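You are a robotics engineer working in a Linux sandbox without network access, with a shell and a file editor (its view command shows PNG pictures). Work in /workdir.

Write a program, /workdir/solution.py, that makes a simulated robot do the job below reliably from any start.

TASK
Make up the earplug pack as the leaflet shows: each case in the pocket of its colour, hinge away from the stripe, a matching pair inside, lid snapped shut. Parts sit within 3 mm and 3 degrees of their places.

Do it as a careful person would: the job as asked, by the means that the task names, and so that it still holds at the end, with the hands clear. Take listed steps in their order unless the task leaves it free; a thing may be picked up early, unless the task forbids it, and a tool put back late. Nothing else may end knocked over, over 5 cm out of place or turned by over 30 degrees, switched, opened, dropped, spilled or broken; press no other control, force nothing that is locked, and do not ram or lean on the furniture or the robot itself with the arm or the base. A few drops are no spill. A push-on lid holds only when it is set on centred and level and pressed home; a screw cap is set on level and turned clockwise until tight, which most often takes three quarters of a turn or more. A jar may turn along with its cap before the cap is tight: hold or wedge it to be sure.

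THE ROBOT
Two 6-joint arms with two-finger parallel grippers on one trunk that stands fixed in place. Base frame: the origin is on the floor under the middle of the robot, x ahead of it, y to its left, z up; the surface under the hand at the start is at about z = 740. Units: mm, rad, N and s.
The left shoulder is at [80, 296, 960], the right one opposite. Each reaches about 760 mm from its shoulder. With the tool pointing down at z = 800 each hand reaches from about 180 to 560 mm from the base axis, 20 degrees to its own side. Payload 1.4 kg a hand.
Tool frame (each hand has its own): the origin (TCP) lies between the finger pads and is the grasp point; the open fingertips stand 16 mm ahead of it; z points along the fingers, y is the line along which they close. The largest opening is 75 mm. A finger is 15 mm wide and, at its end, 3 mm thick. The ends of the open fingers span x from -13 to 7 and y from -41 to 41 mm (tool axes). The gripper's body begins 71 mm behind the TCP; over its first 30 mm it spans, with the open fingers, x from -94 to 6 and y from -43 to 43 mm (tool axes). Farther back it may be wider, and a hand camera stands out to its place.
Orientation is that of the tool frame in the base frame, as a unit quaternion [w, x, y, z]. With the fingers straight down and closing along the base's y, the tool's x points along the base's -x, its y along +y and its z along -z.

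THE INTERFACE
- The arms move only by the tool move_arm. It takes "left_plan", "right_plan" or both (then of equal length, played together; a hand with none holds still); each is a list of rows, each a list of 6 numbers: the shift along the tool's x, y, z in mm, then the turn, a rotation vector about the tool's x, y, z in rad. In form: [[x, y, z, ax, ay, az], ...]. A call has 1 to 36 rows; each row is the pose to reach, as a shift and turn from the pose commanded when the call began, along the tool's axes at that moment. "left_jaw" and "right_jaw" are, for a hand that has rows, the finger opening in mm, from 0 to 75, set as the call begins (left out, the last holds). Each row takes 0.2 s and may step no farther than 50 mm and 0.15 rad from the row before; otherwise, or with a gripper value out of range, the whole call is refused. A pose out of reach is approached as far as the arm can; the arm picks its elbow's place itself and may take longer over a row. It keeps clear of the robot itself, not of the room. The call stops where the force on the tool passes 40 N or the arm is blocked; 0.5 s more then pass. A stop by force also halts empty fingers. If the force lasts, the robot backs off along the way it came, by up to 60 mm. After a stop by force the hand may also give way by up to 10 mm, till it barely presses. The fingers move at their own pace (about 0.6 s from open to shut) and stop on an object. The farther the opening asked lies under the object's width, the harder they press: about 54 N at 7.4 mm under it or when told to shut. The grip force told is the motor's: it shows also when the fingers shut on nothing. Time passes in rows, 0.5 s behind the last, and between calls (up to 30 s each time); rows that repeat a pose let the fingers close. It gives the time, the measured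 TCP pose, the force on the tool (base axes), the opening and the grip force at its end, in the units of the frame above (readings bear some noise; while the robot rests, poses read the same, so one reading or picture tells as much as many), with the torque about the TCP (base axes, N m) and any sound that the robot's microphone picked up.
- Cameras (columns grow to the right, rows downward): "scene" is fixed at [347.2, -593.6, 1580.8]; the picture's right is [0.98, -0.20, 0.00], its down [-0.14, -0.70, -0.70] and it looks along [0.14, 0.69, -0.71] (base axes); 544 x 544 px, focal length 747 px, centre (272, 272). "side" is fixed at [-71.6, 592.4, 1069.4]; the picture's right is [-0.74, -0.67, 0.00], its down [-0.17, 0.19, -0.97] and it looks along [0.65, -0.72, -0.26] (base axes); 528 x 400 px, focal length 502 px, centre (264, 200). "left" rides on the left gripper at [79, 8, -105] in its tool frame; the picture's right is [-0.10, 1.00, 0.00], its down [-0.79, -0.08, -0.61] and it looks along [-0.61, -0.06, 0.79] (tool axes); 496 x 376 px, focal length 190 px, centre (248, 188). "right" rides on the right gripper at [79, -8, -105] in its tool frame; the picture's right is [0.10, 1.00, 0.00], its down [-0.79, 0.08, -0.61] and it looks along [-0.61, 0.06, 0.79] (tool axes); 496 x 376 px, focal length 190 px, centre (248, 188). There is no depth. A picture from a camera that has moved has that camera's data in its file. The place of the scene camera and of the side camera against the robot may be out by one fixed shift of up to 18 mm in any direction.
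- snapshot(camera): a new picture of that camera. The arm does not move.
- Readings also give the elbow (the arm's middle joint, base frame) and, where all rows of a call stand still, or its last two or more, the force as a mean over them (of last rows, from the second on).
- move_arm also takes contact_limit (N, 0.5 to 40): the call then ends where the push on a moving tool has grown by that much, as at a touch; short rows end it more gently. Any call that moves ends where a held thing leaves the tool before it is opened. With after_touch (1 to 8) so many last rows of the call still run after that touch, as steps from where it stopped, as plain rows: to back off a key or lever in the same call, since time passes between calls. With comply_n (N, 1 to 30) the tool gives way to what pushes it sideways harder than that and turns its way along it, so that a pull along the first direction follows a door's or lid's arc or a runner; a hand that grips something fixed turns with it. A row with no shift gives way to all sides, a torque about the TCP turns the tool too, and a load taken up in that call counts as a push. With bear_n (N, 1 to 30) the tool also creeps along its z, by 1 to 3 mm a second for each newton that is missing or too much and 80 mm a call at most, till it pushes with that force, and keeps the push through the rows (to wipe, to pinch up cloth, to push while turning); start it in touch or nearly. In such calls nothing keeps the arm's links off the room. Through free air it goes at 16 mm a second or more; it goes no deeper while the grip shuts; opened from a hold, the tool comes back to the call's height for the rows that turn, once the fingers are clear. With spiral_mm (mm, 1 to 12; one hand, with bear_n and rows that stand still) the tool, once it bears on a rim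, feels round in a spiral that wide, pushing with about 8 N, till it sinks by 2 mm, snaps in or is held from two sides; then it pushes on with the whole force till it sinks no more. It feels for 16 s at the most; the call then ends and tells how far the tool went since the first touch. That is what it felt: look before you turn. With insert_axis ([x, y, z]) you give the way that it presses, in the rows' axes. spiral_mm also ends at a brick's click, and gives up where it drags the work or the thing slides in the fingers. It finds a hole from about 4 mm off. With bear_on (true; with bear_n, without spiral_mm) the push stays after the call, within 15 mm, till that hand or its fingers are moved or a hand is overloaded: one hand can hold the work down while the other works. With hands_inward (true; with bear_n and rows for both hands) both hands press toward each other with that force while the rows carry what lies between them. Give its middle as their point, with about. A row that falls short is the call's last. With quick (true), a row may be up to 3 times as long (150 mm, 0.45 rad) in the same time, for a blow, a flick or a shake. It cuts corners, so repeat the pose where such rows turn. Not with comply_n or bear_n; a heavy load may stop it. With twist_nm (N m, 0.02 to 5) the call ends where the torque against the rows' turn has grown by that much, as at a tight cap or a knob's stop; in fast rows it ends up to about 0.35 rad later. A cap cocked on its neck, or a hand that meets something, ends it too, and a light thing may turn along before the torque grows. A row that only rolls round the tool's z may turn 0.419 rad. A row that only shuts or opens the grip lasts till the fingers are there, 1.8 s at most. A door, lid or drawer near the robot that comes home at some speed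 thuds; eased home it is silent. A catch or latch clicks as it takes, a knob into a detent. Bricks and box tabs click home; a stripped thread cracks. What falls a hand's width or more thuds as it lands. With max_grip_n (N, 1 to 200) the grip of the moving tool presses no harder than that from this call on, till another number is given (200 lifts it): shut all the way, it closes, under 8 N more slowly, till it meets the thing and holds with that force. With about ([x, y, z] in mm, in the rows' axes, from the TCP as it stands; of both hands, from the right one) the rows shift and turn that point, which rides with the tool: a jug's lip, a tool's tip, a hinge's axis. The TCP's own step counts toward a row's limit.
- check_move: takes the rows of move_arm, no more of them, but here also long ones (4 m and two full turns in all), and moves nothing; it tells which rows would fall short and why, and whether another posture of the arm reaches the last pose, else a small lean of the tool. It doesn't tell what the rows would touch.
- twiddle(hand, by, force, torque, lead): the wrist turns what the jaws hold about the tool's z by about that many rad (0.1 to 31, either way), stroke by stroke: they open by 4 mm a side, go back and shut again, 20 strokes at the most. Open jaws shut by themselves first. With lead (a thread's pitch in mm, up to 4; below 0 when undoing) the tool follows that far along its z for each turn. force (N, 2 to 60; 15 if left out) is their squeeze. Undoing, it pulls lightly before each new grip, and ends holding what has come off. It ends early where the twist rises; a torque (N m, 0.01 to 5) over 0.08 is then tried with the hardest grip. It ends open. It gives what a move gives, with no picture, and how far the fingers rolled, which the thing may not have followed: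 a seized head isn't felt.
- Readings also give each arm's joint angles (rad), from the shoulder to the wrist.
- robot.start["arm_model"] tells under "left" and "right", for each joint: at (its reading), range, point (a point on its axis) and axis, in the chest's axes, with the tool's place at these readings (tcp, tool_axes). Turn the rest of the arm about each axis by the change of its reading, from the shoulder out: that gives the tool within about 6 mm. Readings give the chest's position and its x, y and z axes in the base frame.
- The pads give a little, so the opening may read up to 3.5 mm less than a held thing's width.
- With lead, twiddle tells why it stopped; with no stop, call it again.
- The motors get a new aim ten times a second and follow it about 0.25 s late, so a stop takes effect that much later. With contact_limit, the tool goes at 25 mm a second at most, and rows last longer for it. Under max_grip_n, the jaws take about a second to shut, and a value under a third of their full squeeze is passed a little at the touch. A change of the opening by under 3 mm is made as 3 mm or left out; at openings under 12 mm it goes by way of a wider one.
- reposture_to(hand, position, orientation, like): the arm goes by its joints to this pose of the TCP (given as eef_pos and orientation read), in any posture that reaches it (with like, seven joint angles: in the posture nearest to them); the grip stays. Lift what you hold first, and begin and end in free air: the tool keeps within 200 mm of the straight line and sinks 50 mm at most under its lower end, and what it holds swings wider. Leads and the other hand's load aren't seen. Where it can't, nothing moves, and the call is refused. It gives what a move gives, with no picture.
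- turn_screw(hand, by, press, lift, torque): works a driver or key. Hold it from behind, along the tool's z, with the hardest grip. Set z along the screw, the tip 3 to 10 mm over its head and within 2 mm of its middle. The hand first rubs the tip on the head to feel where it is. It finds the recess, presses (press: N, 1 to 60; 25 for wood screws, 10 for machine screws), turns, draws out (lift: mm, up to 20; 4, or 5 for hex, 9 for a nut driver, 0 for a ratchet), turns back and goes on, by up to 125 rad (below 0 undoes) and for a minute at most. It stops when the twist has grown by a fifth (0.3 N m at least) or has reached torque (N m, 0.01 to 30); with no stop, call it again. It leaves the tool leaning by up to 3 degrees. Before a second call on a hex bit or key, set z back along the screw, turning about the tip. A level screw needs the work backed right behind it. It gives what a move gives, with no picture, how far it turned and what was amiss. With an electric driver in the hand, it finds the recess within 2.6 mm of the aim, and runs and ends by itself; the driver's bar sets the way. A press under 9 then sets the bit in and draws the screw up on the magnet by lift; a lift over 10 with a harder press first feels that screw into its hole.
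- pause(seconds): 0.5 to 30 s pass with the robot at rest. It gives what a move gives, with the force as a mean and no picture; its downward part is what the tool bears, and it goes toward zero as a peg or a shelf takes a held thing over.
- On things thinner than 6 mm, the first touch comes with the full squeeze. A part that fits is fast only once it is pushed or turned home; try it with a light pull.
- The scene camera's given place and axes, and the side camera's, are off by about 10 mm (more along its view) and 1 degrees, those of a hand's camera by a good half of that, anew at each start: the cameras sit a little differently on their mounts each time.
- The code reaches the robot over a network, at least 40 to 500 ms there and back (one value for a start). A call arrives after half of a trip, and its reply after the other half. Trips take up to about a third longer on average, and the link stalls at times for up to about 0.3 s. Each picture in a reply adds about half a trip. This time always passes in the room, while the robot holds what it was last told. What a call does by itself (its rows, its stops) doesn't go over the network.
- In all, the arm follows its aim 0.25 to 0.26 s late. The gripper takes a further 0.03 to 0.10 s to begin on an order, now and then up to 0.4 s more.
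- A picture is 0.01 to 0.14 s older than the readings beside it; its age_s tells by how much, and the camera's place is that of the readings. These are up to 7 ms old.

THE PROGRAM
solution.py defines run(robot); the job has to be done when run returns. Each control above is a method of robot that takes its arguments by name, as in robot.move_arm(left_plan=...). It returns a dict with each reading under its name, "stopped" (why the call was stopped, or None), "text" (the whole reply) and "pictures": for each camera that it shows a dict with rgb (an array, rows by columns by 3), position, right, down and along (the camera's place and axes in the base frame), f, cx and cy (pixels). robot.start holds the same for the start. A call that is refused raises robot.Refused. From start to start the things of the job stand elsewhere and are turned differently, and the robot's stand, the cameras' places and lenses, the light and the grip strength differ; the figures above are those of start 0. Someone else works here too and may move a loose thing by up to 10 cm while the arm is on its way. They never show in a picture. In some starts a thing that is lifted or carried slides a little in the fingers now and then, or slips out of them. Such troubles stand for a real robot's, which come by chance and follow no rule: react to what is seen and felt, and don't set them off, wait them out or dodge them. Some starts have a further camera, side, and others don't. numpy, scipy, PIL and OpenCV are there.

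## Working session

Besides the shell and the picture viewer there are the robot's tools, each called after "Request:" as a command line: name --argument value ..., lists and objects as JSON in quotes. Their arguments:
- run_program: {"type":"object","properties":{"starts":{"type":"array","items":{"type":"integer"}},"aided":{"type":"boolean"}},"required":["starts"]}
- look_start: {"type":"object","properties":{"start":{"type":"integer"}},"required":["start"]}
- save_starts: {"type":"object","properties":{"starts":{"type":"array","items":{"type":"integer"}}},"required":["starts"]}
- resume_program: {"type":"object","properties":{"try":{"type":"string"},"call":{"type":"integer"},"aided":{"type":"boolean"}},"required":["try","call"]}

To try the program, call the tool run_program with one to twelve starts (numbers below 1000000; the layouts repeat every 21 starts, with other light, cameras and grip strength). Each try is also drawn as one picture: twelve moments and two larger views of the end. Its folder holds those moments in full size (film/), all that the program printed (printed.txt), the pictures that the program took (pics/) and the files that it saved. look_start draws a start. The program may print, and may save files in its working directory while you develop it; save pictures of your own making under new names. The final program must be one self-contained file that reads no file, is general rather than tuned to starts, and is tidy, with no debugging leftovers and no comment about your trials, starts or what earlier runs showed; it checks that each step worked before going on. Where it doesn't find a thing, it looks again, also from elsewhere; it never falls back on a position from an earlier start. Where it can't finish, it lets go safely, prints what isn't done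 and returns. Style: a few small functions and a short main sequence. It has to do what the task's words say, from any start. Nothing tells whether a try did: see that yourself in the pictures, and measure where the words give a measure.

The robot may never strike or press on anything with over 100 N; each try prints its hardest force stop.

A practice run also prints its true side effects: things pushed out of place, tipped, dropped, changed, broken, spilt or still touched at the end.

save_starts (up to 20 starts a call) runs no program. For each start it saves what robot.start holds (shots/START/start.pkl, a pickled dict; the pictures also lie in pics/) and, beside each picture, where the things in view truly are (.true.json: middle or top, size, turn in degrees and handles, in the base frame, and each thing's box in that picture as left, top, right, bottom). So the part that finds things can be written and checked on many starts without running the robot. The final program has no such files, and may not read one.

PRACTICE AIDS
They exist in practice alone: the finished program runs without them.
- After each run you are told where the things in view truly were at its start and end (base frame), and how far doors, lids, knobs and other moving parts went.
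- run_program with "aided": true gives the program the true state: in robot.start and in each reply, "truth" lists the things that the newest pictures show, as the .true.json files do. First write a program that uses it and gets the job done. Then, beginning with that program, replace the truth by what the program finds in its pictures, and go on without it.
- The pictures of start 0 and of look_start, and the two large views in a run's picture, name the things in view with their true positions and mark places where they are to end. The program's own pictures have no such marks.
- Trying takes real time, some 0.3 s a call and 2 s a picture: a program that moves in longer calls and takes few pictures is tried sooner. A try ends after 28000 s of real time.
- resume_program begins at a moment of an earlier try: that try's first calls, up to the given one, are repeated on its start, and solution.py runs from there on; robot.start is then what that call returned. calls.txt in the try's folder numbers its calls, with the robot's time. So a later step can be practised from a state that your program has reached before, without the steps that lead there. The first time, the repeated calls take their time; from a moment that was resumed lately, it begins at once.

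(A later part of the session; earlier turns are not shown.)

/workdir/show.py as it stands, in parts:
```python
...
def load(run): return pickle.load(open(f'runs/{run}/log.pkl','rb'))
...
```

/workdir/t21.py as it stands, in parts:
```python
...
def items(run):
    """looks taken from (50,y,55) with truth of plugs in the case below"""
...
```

```bash
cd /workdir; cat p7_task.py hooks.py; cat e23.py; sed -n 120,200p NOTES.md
```

```text
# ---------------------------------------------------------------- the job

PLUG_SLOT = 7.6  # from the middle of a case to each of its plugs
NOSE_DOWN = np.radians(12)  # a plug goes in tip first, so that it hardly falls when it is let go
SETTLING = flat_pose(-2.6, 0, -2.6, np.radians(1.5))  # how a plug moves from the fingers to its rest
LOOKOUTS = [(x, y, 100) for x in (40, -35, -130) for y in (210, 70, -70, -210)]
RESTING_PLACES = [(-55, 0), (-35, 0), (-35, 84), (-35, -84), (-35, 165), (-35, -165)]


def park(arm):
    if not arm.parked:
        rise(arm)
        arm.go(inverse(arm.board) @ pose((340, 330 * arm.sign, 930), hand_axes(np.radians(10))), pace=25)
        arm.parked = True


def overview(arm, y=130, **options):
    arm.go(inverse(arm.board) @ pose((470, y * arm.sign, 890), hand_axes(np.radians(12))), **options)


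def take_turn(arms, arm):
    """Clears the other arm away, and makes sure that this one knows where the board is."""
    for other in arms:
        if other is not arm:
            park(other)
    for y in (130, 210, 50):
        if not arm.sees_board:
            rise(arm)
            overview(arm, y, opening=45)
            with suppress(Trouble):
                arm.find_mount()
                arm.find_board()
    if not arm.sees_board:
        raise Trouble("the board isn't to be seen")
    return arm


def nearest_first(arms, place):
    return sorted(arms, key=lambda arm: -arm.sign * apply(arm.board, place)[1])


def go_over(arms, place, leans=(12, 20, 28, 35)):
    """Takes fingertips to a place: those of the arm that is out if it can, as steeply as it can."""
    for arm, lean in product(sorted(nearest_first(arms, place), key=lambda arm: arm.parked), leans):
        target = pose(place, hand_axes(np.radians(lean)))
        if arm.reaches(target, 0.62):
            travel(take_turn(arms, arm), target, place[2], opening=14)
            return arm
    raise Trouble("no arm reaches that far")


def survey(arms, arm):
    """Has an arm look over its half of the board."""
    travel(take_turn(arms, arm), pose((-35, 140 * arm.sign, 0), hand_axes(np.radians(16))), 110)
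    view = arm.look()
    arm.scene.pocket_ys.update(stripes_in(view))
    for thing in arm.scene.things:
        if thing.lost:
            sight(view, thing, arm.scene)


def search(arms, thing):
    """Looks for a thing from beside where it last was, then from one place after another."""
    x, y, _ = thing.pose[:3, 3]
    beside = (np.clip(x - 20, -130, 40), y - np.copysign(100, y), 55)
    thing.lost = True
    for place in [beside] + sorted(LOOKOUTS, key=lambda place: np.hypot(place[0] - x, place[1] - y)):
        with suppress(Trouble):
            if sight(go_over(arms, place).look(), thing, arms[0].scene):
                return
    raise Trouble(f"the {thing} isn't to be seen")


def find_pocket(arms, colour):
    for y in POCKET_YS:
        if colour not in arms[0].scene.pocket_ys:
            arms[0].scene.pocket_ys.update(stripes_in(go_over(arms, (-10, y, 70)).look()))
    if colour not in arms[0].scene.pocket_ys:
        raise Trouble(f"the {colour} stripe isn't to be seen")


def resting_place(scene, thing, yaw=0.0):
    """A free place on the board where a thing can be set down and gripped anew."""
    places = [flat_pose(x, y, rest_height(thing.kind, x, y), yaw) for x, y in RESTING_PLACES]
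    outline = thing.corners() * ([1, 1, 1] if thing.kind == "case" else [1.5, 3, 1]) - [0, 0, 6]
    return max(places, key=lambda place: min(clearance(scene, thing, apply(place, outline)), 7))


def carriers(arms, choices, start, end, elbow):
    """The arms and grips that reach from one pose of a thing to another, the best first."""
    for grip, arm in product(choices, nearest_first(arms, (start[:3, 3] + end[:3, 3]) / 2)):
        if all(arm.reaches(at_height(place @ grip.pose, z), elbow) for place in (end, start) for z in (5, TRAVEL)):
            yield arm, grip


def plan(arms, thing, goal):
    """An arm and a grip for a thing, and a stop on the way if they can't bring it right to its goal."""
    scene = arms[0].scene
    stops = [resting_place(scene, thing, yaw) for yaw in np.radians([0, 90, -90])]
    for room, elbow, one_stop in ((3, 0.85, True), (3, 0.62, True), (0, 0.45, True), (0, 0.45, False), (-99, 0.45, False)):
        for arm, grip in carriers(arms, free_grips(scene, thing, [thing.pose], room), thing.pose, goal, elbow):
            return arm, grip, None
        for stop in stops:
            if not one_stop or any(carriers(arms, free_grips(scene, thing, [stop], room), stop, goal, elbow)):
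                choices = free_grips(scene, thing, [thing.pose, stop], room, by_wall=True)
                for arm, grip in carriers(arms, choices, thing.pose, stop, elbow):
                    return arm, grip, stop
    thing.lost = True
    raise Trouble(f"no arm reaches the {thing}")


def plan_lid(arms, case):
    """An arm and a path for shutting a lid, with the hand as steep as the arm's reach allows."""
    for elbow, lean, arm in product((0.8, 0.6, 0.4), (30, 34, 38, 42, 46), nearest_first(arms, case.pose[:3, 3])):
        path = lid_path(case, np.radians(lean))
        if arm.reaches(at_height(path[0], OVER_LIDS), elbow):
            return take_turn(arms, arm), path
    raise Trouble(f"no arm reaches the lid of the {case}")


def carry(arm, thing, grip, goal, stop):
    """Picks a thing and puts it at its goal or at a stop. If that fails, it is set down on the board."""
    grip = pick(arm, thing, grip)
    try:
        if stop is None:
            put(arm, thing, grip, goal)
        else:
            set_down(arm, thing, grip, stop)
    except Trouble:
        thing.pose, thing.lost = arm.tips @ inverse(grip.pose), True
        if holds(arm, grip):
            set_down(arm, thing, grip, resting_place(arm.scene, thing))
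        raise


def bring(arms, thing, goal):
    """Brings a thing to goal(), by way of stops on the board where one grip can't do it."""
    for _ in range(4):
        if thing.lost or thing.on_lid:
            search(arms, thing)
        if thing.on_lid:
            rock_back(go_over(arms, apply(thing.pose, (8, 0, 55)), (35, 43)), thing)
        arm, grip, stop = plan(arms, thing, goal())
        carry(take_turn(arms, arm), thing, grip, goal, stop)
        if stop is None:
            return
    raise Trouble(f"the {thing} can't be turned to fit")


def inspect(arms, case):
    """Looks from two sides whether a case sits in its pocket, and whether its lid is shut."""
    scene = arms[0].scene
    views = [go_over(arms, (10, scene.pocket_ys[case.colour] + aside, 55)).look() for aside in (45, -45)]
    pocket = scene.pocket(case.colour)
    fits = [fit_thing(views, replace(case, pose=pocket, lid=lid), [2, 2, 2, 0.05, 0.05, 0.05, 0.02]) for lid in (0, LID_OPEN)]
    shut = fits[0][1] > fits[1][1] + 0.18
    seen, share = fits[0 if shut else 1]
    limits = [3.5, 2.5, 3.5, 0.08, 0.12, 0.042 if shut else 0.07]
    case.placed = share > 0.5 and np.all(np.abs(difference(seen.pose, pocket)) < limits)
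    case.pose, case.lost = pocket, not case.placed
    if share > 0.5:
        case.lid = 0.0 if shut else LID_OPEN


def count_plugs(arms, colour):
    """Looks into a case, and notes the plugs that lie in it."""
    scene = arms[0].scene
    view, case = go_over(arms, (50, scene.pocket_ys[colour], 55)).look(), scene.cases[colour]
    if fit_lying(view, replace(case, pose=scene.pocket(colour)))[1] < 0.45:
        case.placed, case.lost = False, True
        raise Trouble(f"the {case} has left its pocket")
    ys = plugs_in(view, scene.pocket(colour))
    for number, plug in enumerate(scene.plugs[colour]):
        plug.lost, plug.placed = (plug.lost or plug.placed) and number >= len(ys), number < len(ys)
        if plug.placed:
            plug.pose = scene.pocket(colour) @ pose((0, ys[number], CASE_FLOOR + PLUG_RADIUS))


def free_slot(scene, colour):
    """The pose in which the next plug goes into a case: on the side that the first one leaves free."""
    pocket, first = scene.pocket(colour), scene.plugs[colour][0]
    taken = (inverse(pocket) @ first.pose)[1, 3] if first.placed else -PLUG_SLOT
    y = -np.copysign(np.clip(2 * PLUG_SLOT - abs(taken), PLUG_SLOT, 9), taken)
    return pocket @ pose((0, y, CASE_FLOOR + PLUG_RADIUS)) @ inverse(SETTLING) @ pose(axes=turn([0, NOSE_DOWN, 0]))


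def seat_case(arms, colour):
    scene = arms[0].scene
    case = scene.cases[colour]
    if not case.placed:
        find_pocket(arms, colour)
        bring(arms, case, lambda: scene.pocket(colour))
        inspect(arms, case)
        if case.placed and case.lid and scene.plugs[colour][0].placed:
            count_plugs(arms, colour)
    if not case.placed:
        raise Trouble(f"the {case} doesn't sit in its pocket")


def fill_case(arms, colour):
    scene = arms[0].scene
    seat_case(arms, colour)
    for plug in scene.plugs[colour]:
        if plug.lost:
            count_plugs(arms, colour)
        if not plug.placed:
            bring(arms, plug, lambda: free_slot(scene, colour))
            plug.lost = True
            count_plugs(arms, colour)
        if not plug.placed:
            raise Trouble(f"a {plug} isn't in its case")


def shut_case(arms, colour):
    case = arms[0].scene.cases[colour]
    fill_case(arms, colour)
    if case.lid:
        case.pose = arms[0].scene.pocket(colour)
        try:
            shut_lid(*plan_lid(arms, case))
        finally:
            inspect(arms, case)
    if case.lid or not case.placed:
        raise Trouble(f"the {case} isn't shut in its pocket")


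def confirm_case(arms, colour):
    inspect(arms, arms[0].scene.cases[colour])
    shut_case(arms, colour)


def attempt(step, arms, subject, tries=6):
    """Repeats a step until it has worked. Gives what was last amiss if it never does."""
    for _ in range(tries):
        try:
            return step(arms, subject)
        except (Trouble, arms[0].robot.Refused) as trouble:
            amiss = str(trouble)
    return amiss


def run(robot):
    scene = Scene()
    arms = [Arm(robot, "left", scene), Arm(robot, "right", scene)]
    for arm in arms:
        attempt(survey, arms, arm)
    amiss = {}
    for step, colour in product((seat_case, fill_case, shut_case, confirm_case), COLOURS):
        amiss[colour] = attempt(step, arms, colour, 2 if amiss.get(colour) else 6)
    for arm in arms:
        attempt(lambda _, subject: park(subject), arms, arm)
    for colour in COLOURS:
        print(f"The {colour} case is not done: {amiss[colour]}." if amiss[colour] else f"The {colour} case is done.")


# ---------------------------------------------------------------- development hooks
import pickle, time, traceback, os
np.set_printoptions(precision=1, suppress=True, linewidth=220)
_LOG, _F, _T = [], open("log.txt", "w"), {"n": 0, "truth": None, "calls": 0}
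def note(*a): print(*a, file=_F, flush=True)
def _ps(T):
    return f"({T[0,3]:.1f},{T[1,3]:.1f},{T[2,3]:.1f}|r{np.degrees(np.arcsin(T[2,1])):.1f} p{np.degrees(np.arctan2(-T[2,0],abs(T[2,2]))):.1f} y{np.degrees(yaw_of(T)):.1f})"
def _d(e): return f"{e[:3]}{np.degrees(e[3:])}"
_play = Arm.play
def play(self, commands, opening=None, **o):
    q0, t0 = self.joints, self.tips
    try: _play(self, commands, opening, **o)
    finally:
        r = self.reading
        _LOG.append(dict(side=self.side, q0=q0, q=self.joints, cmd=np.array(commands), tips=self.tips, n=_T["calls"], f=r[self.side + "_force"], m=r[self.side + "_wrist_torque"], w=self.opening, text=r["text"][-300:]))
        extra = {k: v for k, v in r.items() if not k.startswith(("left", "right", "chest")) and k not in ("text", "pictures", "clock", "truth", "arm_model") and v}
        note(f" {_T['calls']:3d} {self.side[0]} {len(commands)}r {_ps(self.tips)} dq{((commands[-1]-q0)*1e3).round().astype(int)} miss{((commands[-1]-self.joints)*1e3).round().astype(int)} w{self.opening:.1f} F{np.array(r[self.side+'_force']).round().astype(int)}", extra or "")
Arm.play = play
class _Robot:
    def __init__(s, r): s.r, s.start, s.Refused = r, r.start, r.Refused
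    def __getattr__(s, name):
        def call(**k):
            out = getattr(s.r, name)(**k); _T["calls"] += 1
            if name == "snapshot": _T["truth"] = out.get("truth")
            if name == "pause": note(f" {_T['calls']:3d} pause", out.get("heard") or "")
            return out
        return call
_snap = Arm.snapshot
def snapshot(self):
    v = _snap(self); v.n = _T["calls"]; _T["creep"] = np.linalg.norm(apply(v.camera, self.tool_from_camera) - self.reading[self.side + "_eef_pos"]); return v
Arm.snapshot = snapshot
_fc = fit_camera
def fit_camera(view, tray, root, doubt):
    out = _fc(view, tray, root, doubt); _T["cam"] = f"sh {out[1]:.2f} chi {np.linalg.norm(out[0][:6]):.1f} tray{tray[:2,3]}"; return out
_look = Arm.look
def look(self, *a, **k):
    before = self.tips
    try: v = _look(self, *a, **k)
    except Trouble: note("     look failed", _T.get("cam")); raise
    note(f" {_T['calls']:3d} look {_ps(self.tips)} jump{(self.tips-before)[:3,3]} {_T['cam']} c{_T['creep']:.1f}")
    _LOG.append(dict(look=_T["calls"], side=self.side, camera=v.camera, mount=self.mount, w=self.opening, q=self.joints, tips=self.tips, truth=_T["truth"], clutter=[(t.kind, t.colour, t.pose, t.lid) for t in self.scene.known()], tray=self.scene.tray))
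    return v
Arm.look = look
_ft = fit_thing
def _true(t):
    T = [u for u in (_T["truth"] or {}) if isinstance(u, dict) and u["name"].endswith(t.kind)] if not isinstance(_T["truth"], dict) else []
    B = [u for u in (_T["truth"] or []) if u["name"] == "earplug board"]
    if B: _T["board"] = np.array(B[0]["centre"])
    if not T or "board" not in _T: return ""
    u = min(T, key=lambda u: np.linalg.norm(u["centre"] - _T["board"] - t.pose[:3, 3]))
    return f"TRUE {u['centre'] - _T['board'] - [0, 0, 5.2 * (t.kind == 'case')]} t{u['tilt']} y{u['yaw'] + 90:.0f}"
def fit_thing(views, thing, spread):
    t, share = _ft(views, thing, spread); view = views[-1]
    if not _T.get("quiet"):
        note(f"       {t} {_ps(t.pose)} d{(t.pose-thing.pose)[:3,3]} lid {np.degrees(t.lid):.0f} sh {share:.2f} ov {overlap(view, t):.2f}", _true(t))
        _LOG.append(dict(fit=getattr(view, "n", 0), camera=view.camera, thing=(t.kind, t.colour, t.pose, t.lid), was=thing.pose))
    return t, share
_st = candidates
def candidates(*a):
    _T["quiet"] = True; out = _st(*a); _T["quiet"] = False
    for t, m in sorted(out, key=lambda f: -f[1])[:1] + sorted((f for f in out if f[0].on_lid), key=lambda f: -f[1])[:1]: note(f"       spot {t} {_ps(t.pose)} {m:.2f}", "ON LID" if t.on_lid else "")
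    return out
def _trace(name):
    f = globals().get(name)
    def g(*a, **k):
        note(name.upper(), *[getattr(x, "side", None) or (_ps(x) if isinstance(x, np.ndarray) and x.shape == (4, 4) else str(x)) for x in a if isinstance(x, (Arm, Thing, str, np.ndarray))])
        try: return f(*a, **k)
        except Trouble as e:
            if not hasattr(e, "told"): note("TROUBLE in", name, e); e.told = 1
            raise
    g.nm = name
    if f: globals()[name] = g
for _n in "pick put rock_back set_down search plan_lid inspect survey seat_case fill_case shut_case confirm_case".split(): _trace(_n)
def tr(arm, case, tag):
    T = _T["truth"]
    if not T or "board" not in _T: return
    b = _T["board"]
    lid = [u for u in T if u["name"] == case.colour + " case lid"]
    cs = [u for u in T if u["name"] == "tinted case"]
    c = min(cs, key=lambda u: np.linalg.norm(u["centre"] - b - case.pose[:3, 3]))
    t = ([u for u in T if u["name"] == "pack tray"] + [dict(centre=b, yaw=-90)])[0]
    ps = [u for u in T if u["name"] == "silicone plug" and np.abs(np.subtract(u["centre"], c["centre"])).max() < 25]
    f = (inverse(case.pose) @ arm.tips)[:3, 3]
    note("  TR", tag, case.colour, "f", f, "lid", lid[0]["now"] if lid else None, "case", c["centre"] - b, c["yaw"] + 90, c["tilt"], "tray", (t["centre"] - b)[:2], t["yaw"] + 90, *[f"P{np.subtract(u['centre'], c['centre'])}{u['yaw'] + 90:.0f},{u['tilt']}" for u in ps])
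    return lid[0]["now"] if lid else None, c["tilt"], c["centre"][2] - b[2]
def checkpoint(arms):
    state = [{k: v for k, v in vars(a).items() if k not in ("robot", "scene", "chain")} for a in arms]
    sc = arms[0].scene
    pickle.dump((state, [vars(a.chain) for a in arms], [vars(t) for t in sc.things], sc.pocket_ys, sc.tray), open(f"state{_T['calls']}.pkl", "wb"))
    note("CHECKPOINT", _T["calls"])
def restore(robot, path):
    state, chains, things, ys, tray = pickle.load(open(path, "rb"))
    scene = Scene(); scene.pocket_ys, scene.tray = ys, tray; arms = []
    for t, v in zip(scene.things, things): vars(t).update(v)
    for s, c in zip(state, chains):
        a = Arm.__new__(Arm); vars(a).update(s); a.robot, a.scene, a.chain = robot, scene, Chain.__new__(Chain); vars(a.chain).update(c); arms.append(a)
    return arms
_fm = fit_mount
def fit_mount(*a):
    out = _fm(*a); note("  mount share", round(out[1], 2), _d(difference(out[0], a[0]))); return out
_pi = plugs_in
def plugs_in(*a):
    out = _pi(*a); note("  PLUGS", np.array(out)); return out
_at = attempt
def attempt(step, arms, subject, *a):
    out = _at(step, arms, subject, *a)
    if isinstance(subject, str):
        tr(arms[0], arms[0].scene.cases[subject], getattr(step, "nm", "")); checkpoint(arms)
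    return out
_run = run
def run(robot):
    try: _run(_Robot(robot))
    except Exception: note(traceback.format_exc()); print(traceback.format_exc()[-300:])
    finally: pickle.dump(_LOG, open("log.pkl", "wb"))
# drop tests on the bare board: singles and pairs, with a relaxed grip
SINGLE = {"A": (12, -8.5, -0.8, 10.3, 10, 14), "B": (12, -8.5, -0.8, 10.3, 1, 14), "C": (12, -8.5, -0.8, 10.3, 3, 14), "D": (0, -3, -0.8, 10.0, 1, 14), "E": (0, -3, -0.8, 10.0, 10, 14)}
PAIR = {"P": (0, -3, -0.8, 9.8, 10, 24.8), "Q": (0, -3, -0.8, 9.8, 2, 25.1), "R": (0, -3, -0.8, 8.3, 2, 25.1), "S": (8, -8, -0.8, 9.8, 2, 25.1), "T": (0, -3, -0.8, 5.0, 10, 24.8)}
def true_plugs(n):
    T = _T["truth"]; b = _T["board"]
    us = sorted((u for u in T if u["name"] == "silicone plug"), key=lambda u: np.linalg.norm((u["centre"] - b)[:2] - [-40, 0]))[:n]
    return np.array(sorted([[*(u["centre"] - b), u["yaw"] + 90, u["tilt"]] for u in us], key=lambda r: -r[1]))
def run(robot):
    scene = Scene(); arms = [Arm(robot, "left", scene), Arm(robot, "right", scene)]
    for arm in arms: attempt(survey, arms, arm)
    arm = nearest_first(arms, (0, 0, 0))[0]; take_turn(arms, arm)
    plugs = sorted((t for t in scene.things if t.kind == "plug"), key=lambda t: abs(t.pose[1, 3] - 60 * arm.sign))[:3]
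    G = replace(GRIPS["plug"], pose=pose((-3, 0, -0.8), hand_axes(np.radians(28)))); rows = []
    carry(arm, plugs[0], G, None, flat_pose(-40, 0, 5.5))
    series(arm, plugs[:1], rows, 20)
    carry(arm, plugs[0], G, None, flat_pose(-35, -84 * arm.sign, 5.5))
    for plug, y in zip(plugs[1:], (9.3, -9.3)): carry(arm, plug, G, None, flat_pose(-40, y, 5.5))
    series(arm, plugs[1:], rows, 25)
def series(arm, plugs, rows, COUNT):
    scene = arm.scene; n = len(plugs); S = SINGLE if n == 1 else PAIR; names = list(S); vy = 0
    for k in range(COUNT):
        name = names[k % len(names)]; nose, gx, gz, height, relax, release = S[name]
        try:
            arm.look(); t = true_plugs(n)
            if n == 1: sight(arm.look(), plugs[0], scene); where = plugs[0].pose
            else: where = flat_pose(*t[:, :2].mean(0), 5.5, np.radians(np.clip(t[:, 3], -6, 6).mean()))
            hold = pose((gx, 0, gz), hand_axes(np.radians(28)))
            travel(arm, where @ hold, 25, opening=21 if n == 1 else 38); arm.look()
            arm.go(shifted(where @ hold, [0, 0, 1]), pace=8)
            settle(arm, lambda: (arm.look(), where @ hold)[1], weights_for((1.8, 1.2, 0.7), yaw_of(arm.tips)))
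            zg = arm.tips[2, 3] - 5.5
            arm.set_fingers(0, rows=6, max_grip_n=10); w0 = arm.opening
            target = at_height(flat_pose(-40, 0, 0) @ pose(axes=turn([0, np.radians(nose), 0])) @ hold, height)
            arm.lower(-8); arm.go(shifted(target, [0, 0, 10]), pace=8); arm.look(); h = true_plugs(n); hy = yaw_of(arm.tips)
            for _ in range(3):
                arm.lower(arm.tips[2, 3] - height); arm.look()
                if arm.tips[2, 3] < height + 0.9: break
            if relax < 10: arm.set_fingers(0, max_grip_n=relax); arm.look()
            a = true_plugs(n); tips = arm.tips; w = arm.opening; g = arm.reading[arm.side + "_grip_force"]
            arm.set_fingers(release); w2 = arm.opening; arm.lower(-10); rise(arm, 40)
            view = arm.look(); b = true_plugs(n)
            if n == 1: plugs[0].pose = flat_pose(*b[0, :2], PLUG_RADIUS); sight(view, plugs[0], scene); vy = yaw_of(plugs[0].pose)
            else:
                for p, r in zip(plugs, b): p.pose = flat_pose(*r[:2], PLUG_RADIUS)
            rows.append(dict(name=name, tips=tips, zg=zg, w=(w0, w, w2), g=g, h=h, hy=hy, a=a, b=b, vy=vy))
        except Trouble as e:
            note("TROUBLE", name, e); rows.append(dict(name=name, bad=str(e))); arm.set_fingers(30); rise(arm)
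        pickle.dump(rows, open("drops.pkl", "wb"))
```

```bash
cd /workdir; ls runs | grep -E "^04[34]"; ls runs/044_start0 2>/dev/null | head; cat t64.py; cat t45.py; cat t63.py; cat dev.py | head -60; cat sm.py
```

```text
043_start3
044_start10
044_start12
044_start3
044_start5
import pickle,glob,sys,numpy as np
np.set_printoptions(precision=1,suppress=True,linewidth=200)
R=sum((pickle.load(open(f,'rb')) for r in sys.argv[1:] for f in glob.glob(f'runs/{r}*/drops.pkl')),[])
for n in sorted({r['name'] for r in R}):
    S=[r for r in R if r['name']==n and 'bad' not in r];bad=[r['bad'][:40] for r in R if r['name']==n and 'bad' in r]
    if not S: print(n,bad);continue
    a=np.array([r['a'] for r in S]);b=np.array([r['b'] for r in S]);d=b-a;z=np.array([r['tips'][2,3] for r in S])
    hy=np.degrees([np.arctan2(-r['tips'][0,1],r['tips'][1,1]) for r in S])[:,None];vy=np.degrees([r['vy'] for r in S])[:,None]
    g=(np.abs(b[...,3])<20)&(np.abs(a[...,3])<20);ms=lambda v:'%.1f±%.1f'%(np.mean(v),np.std(v))
    print(n,len(S),'z',ms(z),'pz',ms(a[...,2]),'w',np.mean([r['w'] for r in S],0),'g %.1f'%np.mean([r['g'] for r in S]),'held',ms((a[...,3]-hy)[g]),'end',ms((b[...,3]-hy)[g]),'dyaw',ms(d[...,3][g]),g.sum(),'vis',ms(vy-hy) if a.shape[1]==1 else '','dx',ms(d[...,0]),'dy',*[ms(d[:,j,1]) for j in range(a.shape[1])],'rolls',(np.abs(d[...,1])>2.5).sum(),len(bad),set(bad) or '')
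"""end state of every run: cases, lids, plugs (from the last truths in log.pkl)"""
from show import *
def end(run):
    L=load(run);B=[np.array(u['centre']) for d in L for u in d.get('truth') or [] if u['name']=='earplug board'][0]
    out={}
    for d in L:
        T=d.get('truth') or []
        for c in [u for u in T if u['name']=='tinted case']:
            cb=np.array(c['centre'])-B
            if abs(cb[0]-35)>4 or abs(cb[1])>90: continue
            ps=sorted(((*np.subtract(u['centre'],c['centre'])[1::-1],u['yaw']-c['yaw'],u['tilt']) for u in T if u['name']=='silicone plug' and np.abs(np.subtract(u['centre'],c['centre'])[:2]).max()<15),reverse=True)
            if len(ps)==2: out[3-int(round((cb[1]+82.5)/55))]=ps
    return out
R=[end(f.split('/')[-2]) for f in sorted(glob.glob(f'runs/{sys.argv[1]}*/log.pkl'))]
for k in range(4):
  for j in range(2):
    A=np.array([r[k][j] for r in R if k in r]);g=np.abs(A[:,2])<15
    print(k,j,len(A),'y',np.median(A[:,0]),A[g,0].std().round(1),'x',np.median(A[:,1]),A[g,1].std().round(1),'yaw',A[:,2].astype(int))
"""plug changes per lid event"""
from show import *
def states(run):
    L=load(run);B=None;cur={};S=[]
    for d in L:
        if 'look' not in d: continue
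        T=d['truth'] or []
        for u in T:
            if u['name']=='earplug board' and B is None: B=np.array(u['centre'])
            if u['name']=='pack tray' and B is not None: cur['tray']=np.r_[np.subtract(u['centre'],B)[:2],u['yaw']+90]
        for c in [u for u in T if u['name']=='tinted case']:
            cb=np.array(c['centre'])-B
            if abs(cb[0]-35)>4 or abs(cb[1])>90: continue
            k=3-int(round((cb[1]+82.5)/55))
            ps=sorted(((*np.subtract(u['centre'],B)[1::-1],u['yaw']+90,u['tilt']) for u in T if u['name']=='silicone plug' and np.abs(np.subtract(u['centre'],c['centre'])[:2]).max()<15 and u['centre'][2]-c['centre'][2]<4.5),reverse=True)
            if len(ps)==2: cur[k]=(np.r_[cb[1::-1],c['yaw']+90],np.array(ps,float))
        S.append((d['look'],dict(cur)))
    return S
def events(run):
    t=open(f'runs/{run}/log.txt').read().split('\n');n=0;ev=[];st=None
    import re
    for l in t:
        m=re.match(r' *(\d+) ',l)
        if m: n=int(m.group(1))
        if l.startswith('PLAN_LID'): st=[n,COLOURS.index(l.split()[1])]
        if l.startswith('CHECKPOINT') and st: ev.append((*st,n));st=None
    return ev
if __name__=='__main__':
  R=[]
  for pre in sys.argv[1:]:
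    for f in sorted(glob.glob(f'runs/{pre}*/log.pkl')):
        run=f.split('/')[-2];S=states(run);E=events(run)
        at=lambda n:[s for m,s in S if m<=n][-1]
        if len(E)<4: continue
        a,b=at(E[0][0]),S[-1][1]
        for k in range(4):
            if k in a and k in b:
                d=b[k][1]-a[k][1];dc=b[k][0]-a[k][0]
                if np.abs(d[:,2]).max()<20: R.append((k,*dc,*d[0],*d[1]))
  R=np.array(R)
  for k in range(4):
    A=R[R[:,0]==k];print(k,len(A),'case dy dx dyaw',A[:,1:4].mean(0).round(1),A[:,1:4].std(0).round(1))
    for j in (4,8): print('   plug dy dx dyaw',A[:,j:j+3].mean(0).round(1),A[:,j:j+3].std(0).round(1),A[:,j+2].astype(int))
import pickle,json,glob,time,os,sys
for _f in ('p1_geom','p2_shapes','p3_view','p4_find'): exec(compile(open(f'/workdir/{_f}.py').read(),_f+'.py','exec'))
from mont import up,gam,grid,scatter
np.set_printoptions(precision=2,suppress=True,linewidth=200)
def qm(q): return Rotation.from_quat([q[1],q[2],q[3],q[0]]).as_matrix()
def handpics(run):
    L=pickle.load(open(f'runs/{run}/log.pkl','rb'))
    return [dict(tag=d['tag'],side=c,pic=p,read=pose(*d['read']),jaw=d['jaw'],q=d['q'],run=run) for d in L[1:] for c,p in d.get('pictures',{}).items() if c in('left','right') and 'read' in d]
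def startpics(i):
    s=pickle.load(open(f'shots/{i}/start.pkl','rb'))
    return [dict(tag='s',side=c,pic=s['pictures'][c],read=pose(s[c+'_eef_pos'],qm(s[c+'_orientation'])),jaw=s[c+'_gripper_width'],run=i) for c in('left','right')]
def boardy(i):
    ys=[t['centre'][1] for f in glob.glob(f'shots/{i%21}/pics/*.true.json') for t in json.load(open(f))['things'] if t['name']=='tinted case']
    return (min(ys)+max(ys))/2
def draw(view,outs,s=2,g=0.7,meas=3):
    im=gam(up(view.rgb[:,:,::-1].astype(np.uint8),s),g).copy()
    for o in outs:
        if len(o.pixels)==0: continue
        gap,tr=find_edges(view,o.pixels,o.normals,o.inside,meas)
        for p,n,d,t in zip(o.pixels,o.normals,gap,tr):
            c=(0,255,0) if t>0.3 and abs(d)<1 else (0,0,255) if t>0.3 else (255,0,255)
            a=((p+0.5)*s-0.5)
            if s>=4: cv2.circle(im,tuple(np.round(a).astype(int).tolist()),1,c,-1)
            else: im[int(np.clip(round(a[1]),0,im.shape[0]-1)),int(np.clip(round(a[0]),0,im.shape[1]-1))]=c
    return im
def ortho(view,xr,yr,z,s):
    X,Y=np.meshgrid(np.arange(xr[1],xr[0],-1/s),np.arange(yr[1],yr[0],-1/s),indexing='ij')
    return sample(view.rgb,view.pixels(np.stack([X,Y,0*X+z],-1)),cv2.INTER_CUBIC).clip(0,255)
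def rect(x0,x1,y0,y1,z,n=(1,1)):
    c=np.array([[x0,y0,z],[x0,y1,z],[x1,y1,z],[x1,y0,z]],float)
    return np.vstack([np.linspace(c[i],c[(i+1)%4],n[i%2],endpoint=False) for i in range(4)])
def rrect(hx,hy,r,z,n=4):
    out=[]
    for k,(sx,sy) in enumerate([(-1,-1),(-1,1),(1,1),(1,-1)]):
        a=np.radians(270-90*k-np.linspace(0,90,n))
        out.append(np.c_[sx*(hx-r)+r*np.cos(a),sy*(hy-r)+r*np.sin(a),np.full(n,z)])
    return np.vstack(out)
def ba(items,g0,gs,iters=(3,2,2,2),names=None):
    """items: list of dict(models=[(view,corners(x,g),outline(c))], x, spread)"""
    g=np.array(g0,float);gs=np.array(gs,float);G=len(g)
    for reach in iters:
        lin=[]
        for it in items:
            A=[];B=[];D=[];T=[]
            for v,cor,ol in it['models']:
                o=ol(cor(it['x'],g))
                if len(o.pixels)<4: continue
                d,t=find_edges(v,o.pixels,o.normals,o.inside,reach)
                sp=np.array(it['spread'],float)
                A.append(np.array([((o.place(cor(it['x']+e,g))-o.pixels)*o.normals).sum(1) for e in np.diag(sp*.01)]).reshape(len(sp),len(d)).T/(sp*.01))
                B.append(np.array([((o.place(cor(it['x'],g+e))-o.pixels)*o.normals).sum(1) for e in np.diag(gs*.01)]).T/(gs*.01))
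                D.append(d);T.append(t)
            lin.append((np.vstack(A),np.vstack(B),np.concatenate(D),np.concatenate(T)) if D else None)
        dg=np.zeros(G);dx=[np.zeros(len(it['x'])) for it in items]
        for wid in (4,2,1,1):
            S=np.diag(gs**-2.);r=-(g-g0)/gs**2;keep=[];res=[]
            for it,l,x in zip(items,lin,dx):
                if l is None: keep.append(None);continue
                A,B,d,t=l;m=d-A@x-B@dg;w=t/(1+(m/(.5*wid))**2)**2;sp=np.array(it['spread'],float)
                Hi=np.linalg.inv(A.T*w@A+np.diag(sp**-2.));C=A.T*w@B;b=A.T*w@d-it['x']/sp**2
"""short summary of runs: python sm.py 017"""
import sys,glob,re
for f in sorted(glob.glob(f'/workdir/runs/{sys.argv[1]}*/log.txt')):
    t=open(f).read().split('\n');n=0;o=[]
    for l in t:
        m=re.match(r' *(\d+) ',l)
        if m: n=m.group(1)
        if l.startswith('TROUBLE in'): o.append(f'{n}:{l[11:][:110]}')
        if 'Error' in l or 'Refused' in l: o.append(l[:100])
    print(f.split('/')[-2],n,'calls');[print('    ',x) for x in o]
```

```bash
cd /workdir; cat show.py pic.py; cat > t65.py <<'E'
import pickle,glob,numpy as np
np.set_printoptions(precision=1,suppress=True,linewidth=200)
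for f in sorted(glob.glob('runs/044*/drops.pkl')):
    R=pickle.load(open(f,'rb'))
    S=[r for r in R if r['name'] in 'PQRST' and 'bad' not in r][:2]
    for r in S: print(f[5:16],r['name'],np.round(r['w'],1),'held',r['h'].ravel(),'b',r['b'].ravel())
E
python t65.py; grep -n "PICK\|SET_DOWN" runs/044_start3/log.txt | head; ls runs/044_start3/pics | wc -l
```

```text
from dev import *
def load(run): return pickle.load(open(f'runs/{run}/log.pkl','rb'))
def getview(run,n,L=None,wb=True):
    L=L or load(run);d=[d for d in L if d.get('look')==n][0]
    k=[int(l.split()[0]) for l in open(f'runs/{run}/calls.txt') if 'snapshot' in l];fs=sorted((f for f in glob.glob(f'runs/{run}/pics/*.png') if '/000_' not in f),key=lambda f:int(f.split('/')[-1].split('_')[0]));f=fs[k.index(n)];j=json.load(open(f[:-4]+'.json'))
    j=j.get('camera',j);j['rgb']=cv2.imread(f)[:,:,::-1]
    v=View(j,gains(run,d['side'],L) if wb else 1.0);v.camera=d['camera'];hide_hand(v,d['mount'],d['w']);return v,d
_G={}
def gains(run,side,L):
    if (run,side) not in _G: _G[run,side]=white_balance(getview(run,[d['look'] for d in L if 'look' in d and d['side']==side][0],L,False)[0])
    return _G[run,side]
def crop(run,n,half=(62,50),s=4,things=None,over=True,g=.7):
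    L=load(run);v,d=getview(run,n,L)
    T=things or [Thing(*e['thing']) for e in L if e.get('fit')==n][-1:]
    O=[body_outline(v,apply(inverse(v.camera)@t.pose,t.corners()),t.parts(),t.colour+' tint',CASE_LINES if t.kind=='case' else []) for t in T]
    c=v.pixels(T[0].pose[:3,3]+[10*(T[0].kind=='case'),0,10*(T[0].kind=='case')] if T else d['tips'][:3,3])
    c=np.clip(c,half,np.array([496,376])-half).astype(int)
    im=draw(v,O if over else [],s=s,g=g)[s*(c[1]-half[1]):s*(c[1]+half[1]),s*(c[0]-half[0]):s*(c[0]+half[0])].copy()
    cv2.putText(im,str(n),(3,14),0,.5,(255,255,255));return im
if __name__=='__main__':
    a=sys.argv;o={k:eval(v) for k,v in (x.split('=') for x in a[3:])};n=o.pop('n',3)
    cv2.imwrite('v/a.png',grid([crop(a[1],int(k),**o) for k in a[2].split(',')],n))
from dev import *
def rawpic(run,n):
    k=[int(l.split()[0]) for l in open(f'runs/{run}/calls.txt') if 'snapshot' in l];fs=sorted((f for f in glob.glob(f'runs/{run}/pics/*.png') if '/000_' not in f),key=lambda f:int(f.split('/')[-1].split('_')[0]));return fs[k.index(n)]
if __name__=='__main__':
    ims=[gam(cv2.imread(rawpic(a.split(':')[0],int(a.split(':')[1]))),.7) for a in sys.argv[1:]]
    cv2.imwrite('v/a.png',grid(ims,2))
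044_start10 P [21.8 21.6 24.8] held [-41.   5.  18.  -1.   1. -41.  -6.  19.   0.   1.] b [-44.   4.   6.   0.   0. -44.  -8.   6.   0.   0.]
044_start10 Q [21.8 22.1 25.6] held [-39.   7.  22.   0.   1. -39.  -4.  22.   0.   2.] b [-43.   4.   6.   0.   0. -43.  -7.   6.   0.   0.]
044_start12 P [21.8 21.8 24.8] held [-35.   5.  22.  -1.   5. -39.  -6.  22.   0.   3.] b [-40.   8.   6.  -1.   0. -43.  -4.   6.  -1.   0.]
044_start12 Q [21.8 22.  26. ] held [-38.   7.  19.   0.   2. -40.  -4.  20.   0.   2.] b [-39.   9.   6.   1.   0. -43.  -3.   6.   2.   0.]
044_start3/ P [21.8 21.8 24.6] held [-40.   7.  17.  -1.   2. -38.  -4.  17.   0.   1.] b [-43.   9.   6.   0.   0. -41.  -2.   6.  -1.   0.]
044_start3/ Q [21.8 22.1 25. ] held [-39.   6.  20.   0.   2. -36.  -5.  20.   0.   1.] b [-42.   8.   6.  -1.   0. -40.  -4.   6.   0.   0.]
044_start5/ Q [21.8 22.  25.2] held [-38.   5.  18. 179. 135. -43.  -6.  18.   0.   0.] b [-41.   8.   6. 183. 135. -46.  -5.   6.   3.   0.]
044_start5/ R [21.6 22.  25.2] held [-37.   3.  18. 178. 135. -44.  -8.  18.  -1.   1.] b [-42.   6.   6. 180. 135. -48.  -5.   6.  -1.   0.]
34:PICK left yellow plug
41:SET_DOWN left yellow plug (-40.0,0.0,5.5|r0.0 p-0.0 y-0.0)
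493:PICK left yellow plug
502:SET_DOWN left yellow plug (-35.0,-84.0,5.5|r0.0 p-0.0 y-0.0)
512:PICK left green plug
521:SET_DOWN left green plug (-40.0,9.3,5.5|r0.0 p-0.0 y-0.0)
531:PICK left red plug
540:SET_DOWN left red plug (-40.0,-9.3,5.5|r0.0 p-0.0 y-0.0)
848
```

```bash
cd /workdir; for s in 3 5 10 12; do grep "^PICK" runs/044_start$s/log.txt | tail -2 | tr '\n' ' '; echo; done; grep -n "look" runs/044_start10/log.txt | tail -40 | cut -c1-100 | head -24
```

```text
PICK left green plug PICK left red plug 
PICK left green plug PICK left red plug 
PICK right red plug PICK right blue plug 
PICK left green plug PICK left red plug 
989: 917 look (-47.3,-0.4,5.7|r1.6 p26.4 y-0.4) jump[-0.4  0.4 -0.4] sh 0.79 chi 0.5 tray[0.6 0. ] c
991: 919 look (-47.4,-1.2,5.7|r1.4 p26.5 y-0.7) jump[0.1 0.4 0.1] sh 0.77 chi 0.6 tray[0.5 0.1] c0.5
993: 921 look (-48.2,0.0,5.5|r1.8 p26.2 y-0.6) jump[-0.2  0.3 -0. ] sh 0.80 chi 0.8 tray[0.5 0.1] c0
997: 925 look (-42.7,1.8,20.5|r0.2 p28.1 y0.1) jump[-0.2 -0.2 -0.2] sh 0.84 chi 0.6 tray[0.5 0.1] c0
999: 927 look (-45.7,-0.4,11.8|r-0.5 p27.2 y0.1) jump[0.3 0.1 0.5] sh 0.79 chi 0.5 tray[0.5 0.1] c0.
1001: 929 look (-46.5,-0.9,9.9|r-0.6 p27.0 y0.1) jump[-0.3 -0.1 -0.5] sh 0.78 chi 0.5 tray[0.5 0.1] 
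1005: 933 look (-43.2,2.0,40.5|r-0.0 p27.9 y0.1) jump[ 0.4 -0.5 -0.2] sh 0.90 chi 0.9 tray[0.5 0.1] 
1006: 934 look (-43.2,2.0,40.5|r-0.0 p27.9 y0.1) jump[-0.  0. -0.] sh 0.90 chi 0.8 tray[0.5 0.1] c0.
1008: 936 look (-45.0,-0.2,24.5|r-0.2 p28.1 y-2.9) jump[0.4 0.1 0.5] sh 0.86 chi 0.7 tray[0.6 0.1] c
1010: 938 look (-46.1,0.5,6.2|r0.1 p27.9 y-2.8) jump[-0.7  0.7 -0. ] sh 0.81 chi 0.9 tray[0.6 0.1] c
1012: 940 look (-45.3,-0.5,5.3|r1.6 p26.7 y-2.9) jump[0.2 0.3 0.3] sh 0.75 chi 0.9 tray[0.5 0.1] c0.
1016: 944 look (-44.6,-1.3,17.8|r-0.1 p27.7 y-0.2) jump[-0.3 -1.1 -0.6] sh 0.80 chi 0.8 tray[0.5 0. 
1018: 946 look (-47.1,-3.2,10.3|r-0.6 p27.0 y-0.2) jump[0.6 0.7 0.9] sh 0.77 chi 0.9 tray[0.5 0. ] c
1020: 948 look (-47.1,-3.1,10.4|r-0.6 p27.0 y-0.2) jump[-0.9 -0.6 -1.4] sh 0.78 chi 1.0 tray[0.5 0. 
1024: 952 look (-44.3,-0.7,41.1|r-0.1 p27.8 y-0.2) jump[0.4 0.2 1. ] sh 0.91 chi 0.7 tray[0.5 0. ] c
1025: 953 look (-44.3,-0.7,41.1|r-0.1 p27.8 y-0.2) jump[-0. -0. -0.] sh 0.91 chi 0.6 tray[0.5 0. ] c
1027: 955 look (-46.8,-2.2,25.1|r-0.1 p27.9 y-1.1) jump[ 0.5 -0.1 -0. ] sh 0.86 chi 0.7 tray[0.5 0. 
1029: 957 look (-47.1,-2.4,6.3|r-0.0 p28.1 y-1.0) jump[0.2 0.1 0.5] sh 0.83 chi 1.1 tray[0.5 0.1] c0
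1031: 959 look (-47.3,-2.4,5.4|r1.4 p26.8 y-0.6) jump[-0.6 -0.1 -0.8] sh 0.77 chi 0.5 tray[0.5 0.1] 
1035: 963 look (-43.1,0.8,18.7|r0.3 p28.0 y-0.1) jump[ 0.4 -0.3  0.2] sh 0.80 chi 0.6 tray[0.5 0.1] 
1037: 965 look (-46.4,-1.5,9.3|r-0.4 p27.0 y-0.0) jump[0.1 0.3 0.1] sh 0.78 chi 0.5 tray[0.5 0.1] c0
1039: 967 look (-46.5,-1.4,9.2|r-0.4 p27.0 y-0.0) jump[-0.1  0.  -0.1] sh 0.77 chi 0.4 tray[0.5 0.2]
1041: 969 look (-46.7,-1.5,9.1|r-0.4 p27.0 y-0.0) jump[-0.1 -0.  -0.1] sh 0.78 chi 0.3 tray[0.5 0.2]
1045: 973 look (-44.0,0.7,40.0|r0.4 p28.2 y-0.0) jump[-0.  -0.   0.2] sh 0.90 chi 0.7 tray[0.5 0.2] 
```

View /workdir/start0/pics/000_scene.png

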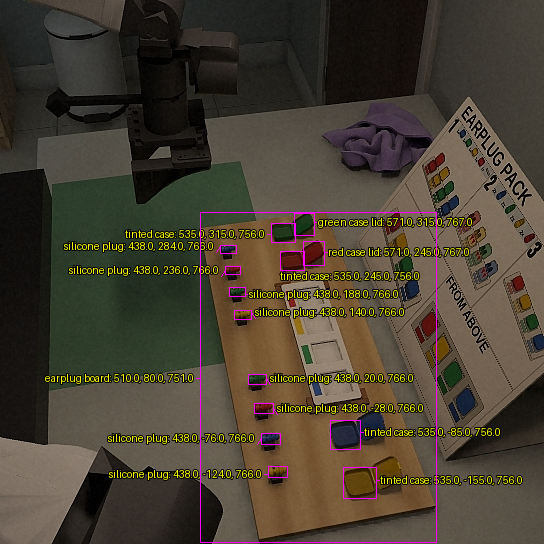

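```bash
cd /workdir; ls start0 start0/pics shots/0/pics; python - <<'E'
import json
j=json.load(open('shots/0/pics/000_scene.true.json')) if __import__('os').path.exists('shots/0/pics/000_scene.true.json') else None
print(j.keys() if j else None)
for t in j['things']: print({k:v for k,v in t.items() if k!='box'})
E
```

```text
shots/0/pics:
000_left.json
000_left.png
000_left.true.json
000_right.json
000_right.png
000_right.true.json
000_scene.json
000_scene.png
000_scene.true.json
000_side.json
000_side.png
000_side.true.json

start0:
pics

start0/pics:
000_left.json
000_left.png
000_right.json
000_right.png
000_scene.json
000_scene.png
000_side.json
000_side.png
dict_keys(['time_s', 'things'])
{'name': 'tinted case', 'centre': [535.0, 245.0, 756.0], 'size': [35.0, 35.0, 10.0], 'yaw': -90.0, 'tilt': 0, 'foot_top_z': [751.0, 762.0]}
{'name': 'silicone plug', 'centre': [438.0, -28.0, 766.0], 'size': [11.0, 24.0, 11.0], 'yaw': -90.0, 'tilt': 0, 'foot_top_z': [760.0, 771.0]}
{'name': 'silicone plug', 'centre': [438.0, 236.0, 766.0], 'size': [11.0, 24.0, 11.0], 'yaw': -90.0, 'tilt': 0, 'foot_top_z': [760.0, 771.0]}
{'name': 'tinted case', 'centre': [535.0, -155.0, 756.0], 'size': [35.0, 35.0, 10.0], 'yaw': -90.0, 'tilt': 0, 'foot_top_z': [751.0, 762.0]}
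{'name': 'silicone plug', 'centre': [438.0, 140.0, 766.0], 'size': [11.0, 24.0, 11.0], 'yaw': -90.0, 'tilt': 0, 'foot_top_z': [760.0, 771.0]}
{'name': 'silicone plug', 'centre': [438.0, -124.0, 766.0], 'size': [11.0, 24.0, 11.0], 'yaw': -90.0, 'tilt': 0, 'foot_top_z': [760.0, 771.0]}
{'name': 'tinted case', 'centre': [535.0, 315.0, 756.0], 'size': [35.0, 35.0, 10.0], 'yaw': -90.0, 'tilt': 0, 'foot_top_z': [751.0, 762.0]}
{'name': 'silicone plug', 'centre': [438.0, 188.0, 766.0], 'size': [11.0, 24.0, 11.0], 'yaw': -90.0, 'tilt': 0, 'foot_top_z': [760.0, 771.0]}
{'name': 'silicone plug', 'centre': [438.0, 20.0, 766.0], 'size': [11.0, 24.0, 11.0], 'yaw': -90.0, 'tilt': 0, 'foot_top_z': [760.0, 771.0]}
{'name': 'tinted case', 'centre': [535.0, -85.0, 756.0], 'size': [35.0, 35.0, 10.0], 'yaw': -90.0, 'tilt': 0, 'foot_top_z': [751.0, 762.0]}
{'name': 'silicone plug', 'centre': [438.0, -76.0, 766.0], 'size': [11.0, 24.0, 11.0], 'yaw': -90.0, 'tilt': 0, 'foot_top_z': [760.0, 771.0]}
{'name': 'silicone plug', 'centre': [438.0, 284.0, 766.0], 'size': [11.0, 24.0, 11.0], 'yaw': -90.0, 'tilt': 0, 'foot_top_z': [760.0, 771.0]}
{'name': 'red case lid', 'centre': [571.0, 245.0, 767.0], 'handles': [[584.0, 245.0, 780.0]], 'moves': 'turns', 'axis': [0.0, 1.0, 0.0], 'pivot': [553.0, 245.0, 761.0], 'now': 146.3, 'shut_open': [0.0, 170.0]}
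{'name': 'green case lid', 'centre': [571.0, 315.0, 767.0], 'handles': [[584.0, 315.0, 780.0]], 'moves': 'turns', 'axis': [0.0, 1.0, 0.0], 'pivot': [553.0, 315.0, 761.0], 'now': 146.3, 'shut_open': [0.0, 170.0]}
{'name': 'earplug board', 'centre': [510.0, 80.0, 751.0], 'size': [560.0, 220.0, 22.0], 'yaw': -90.0, 'tilt': 0, 'foot_top_z': [740.0, 762.0]}
{'name': 'yellow pyjama top', 'centre': [480.0, -566.0, 768.0], 'corners': [[389.0, -488.0, 753.0], [465.0, -677.0, 751.0], [597.0, -614.0, 748.0], [485.0, -466.0, 778.0]], 'top_z': 813.0, 'own_corners': [[417.0, -548.0, 742.0], [446.0, -635.0, 742.0], [476.0, -662.0, 741.0], [436.0, -483.0, 741.0]], 'lies_open': 0.2, 'neck': [580.0, -586.0, 742.0]}
```

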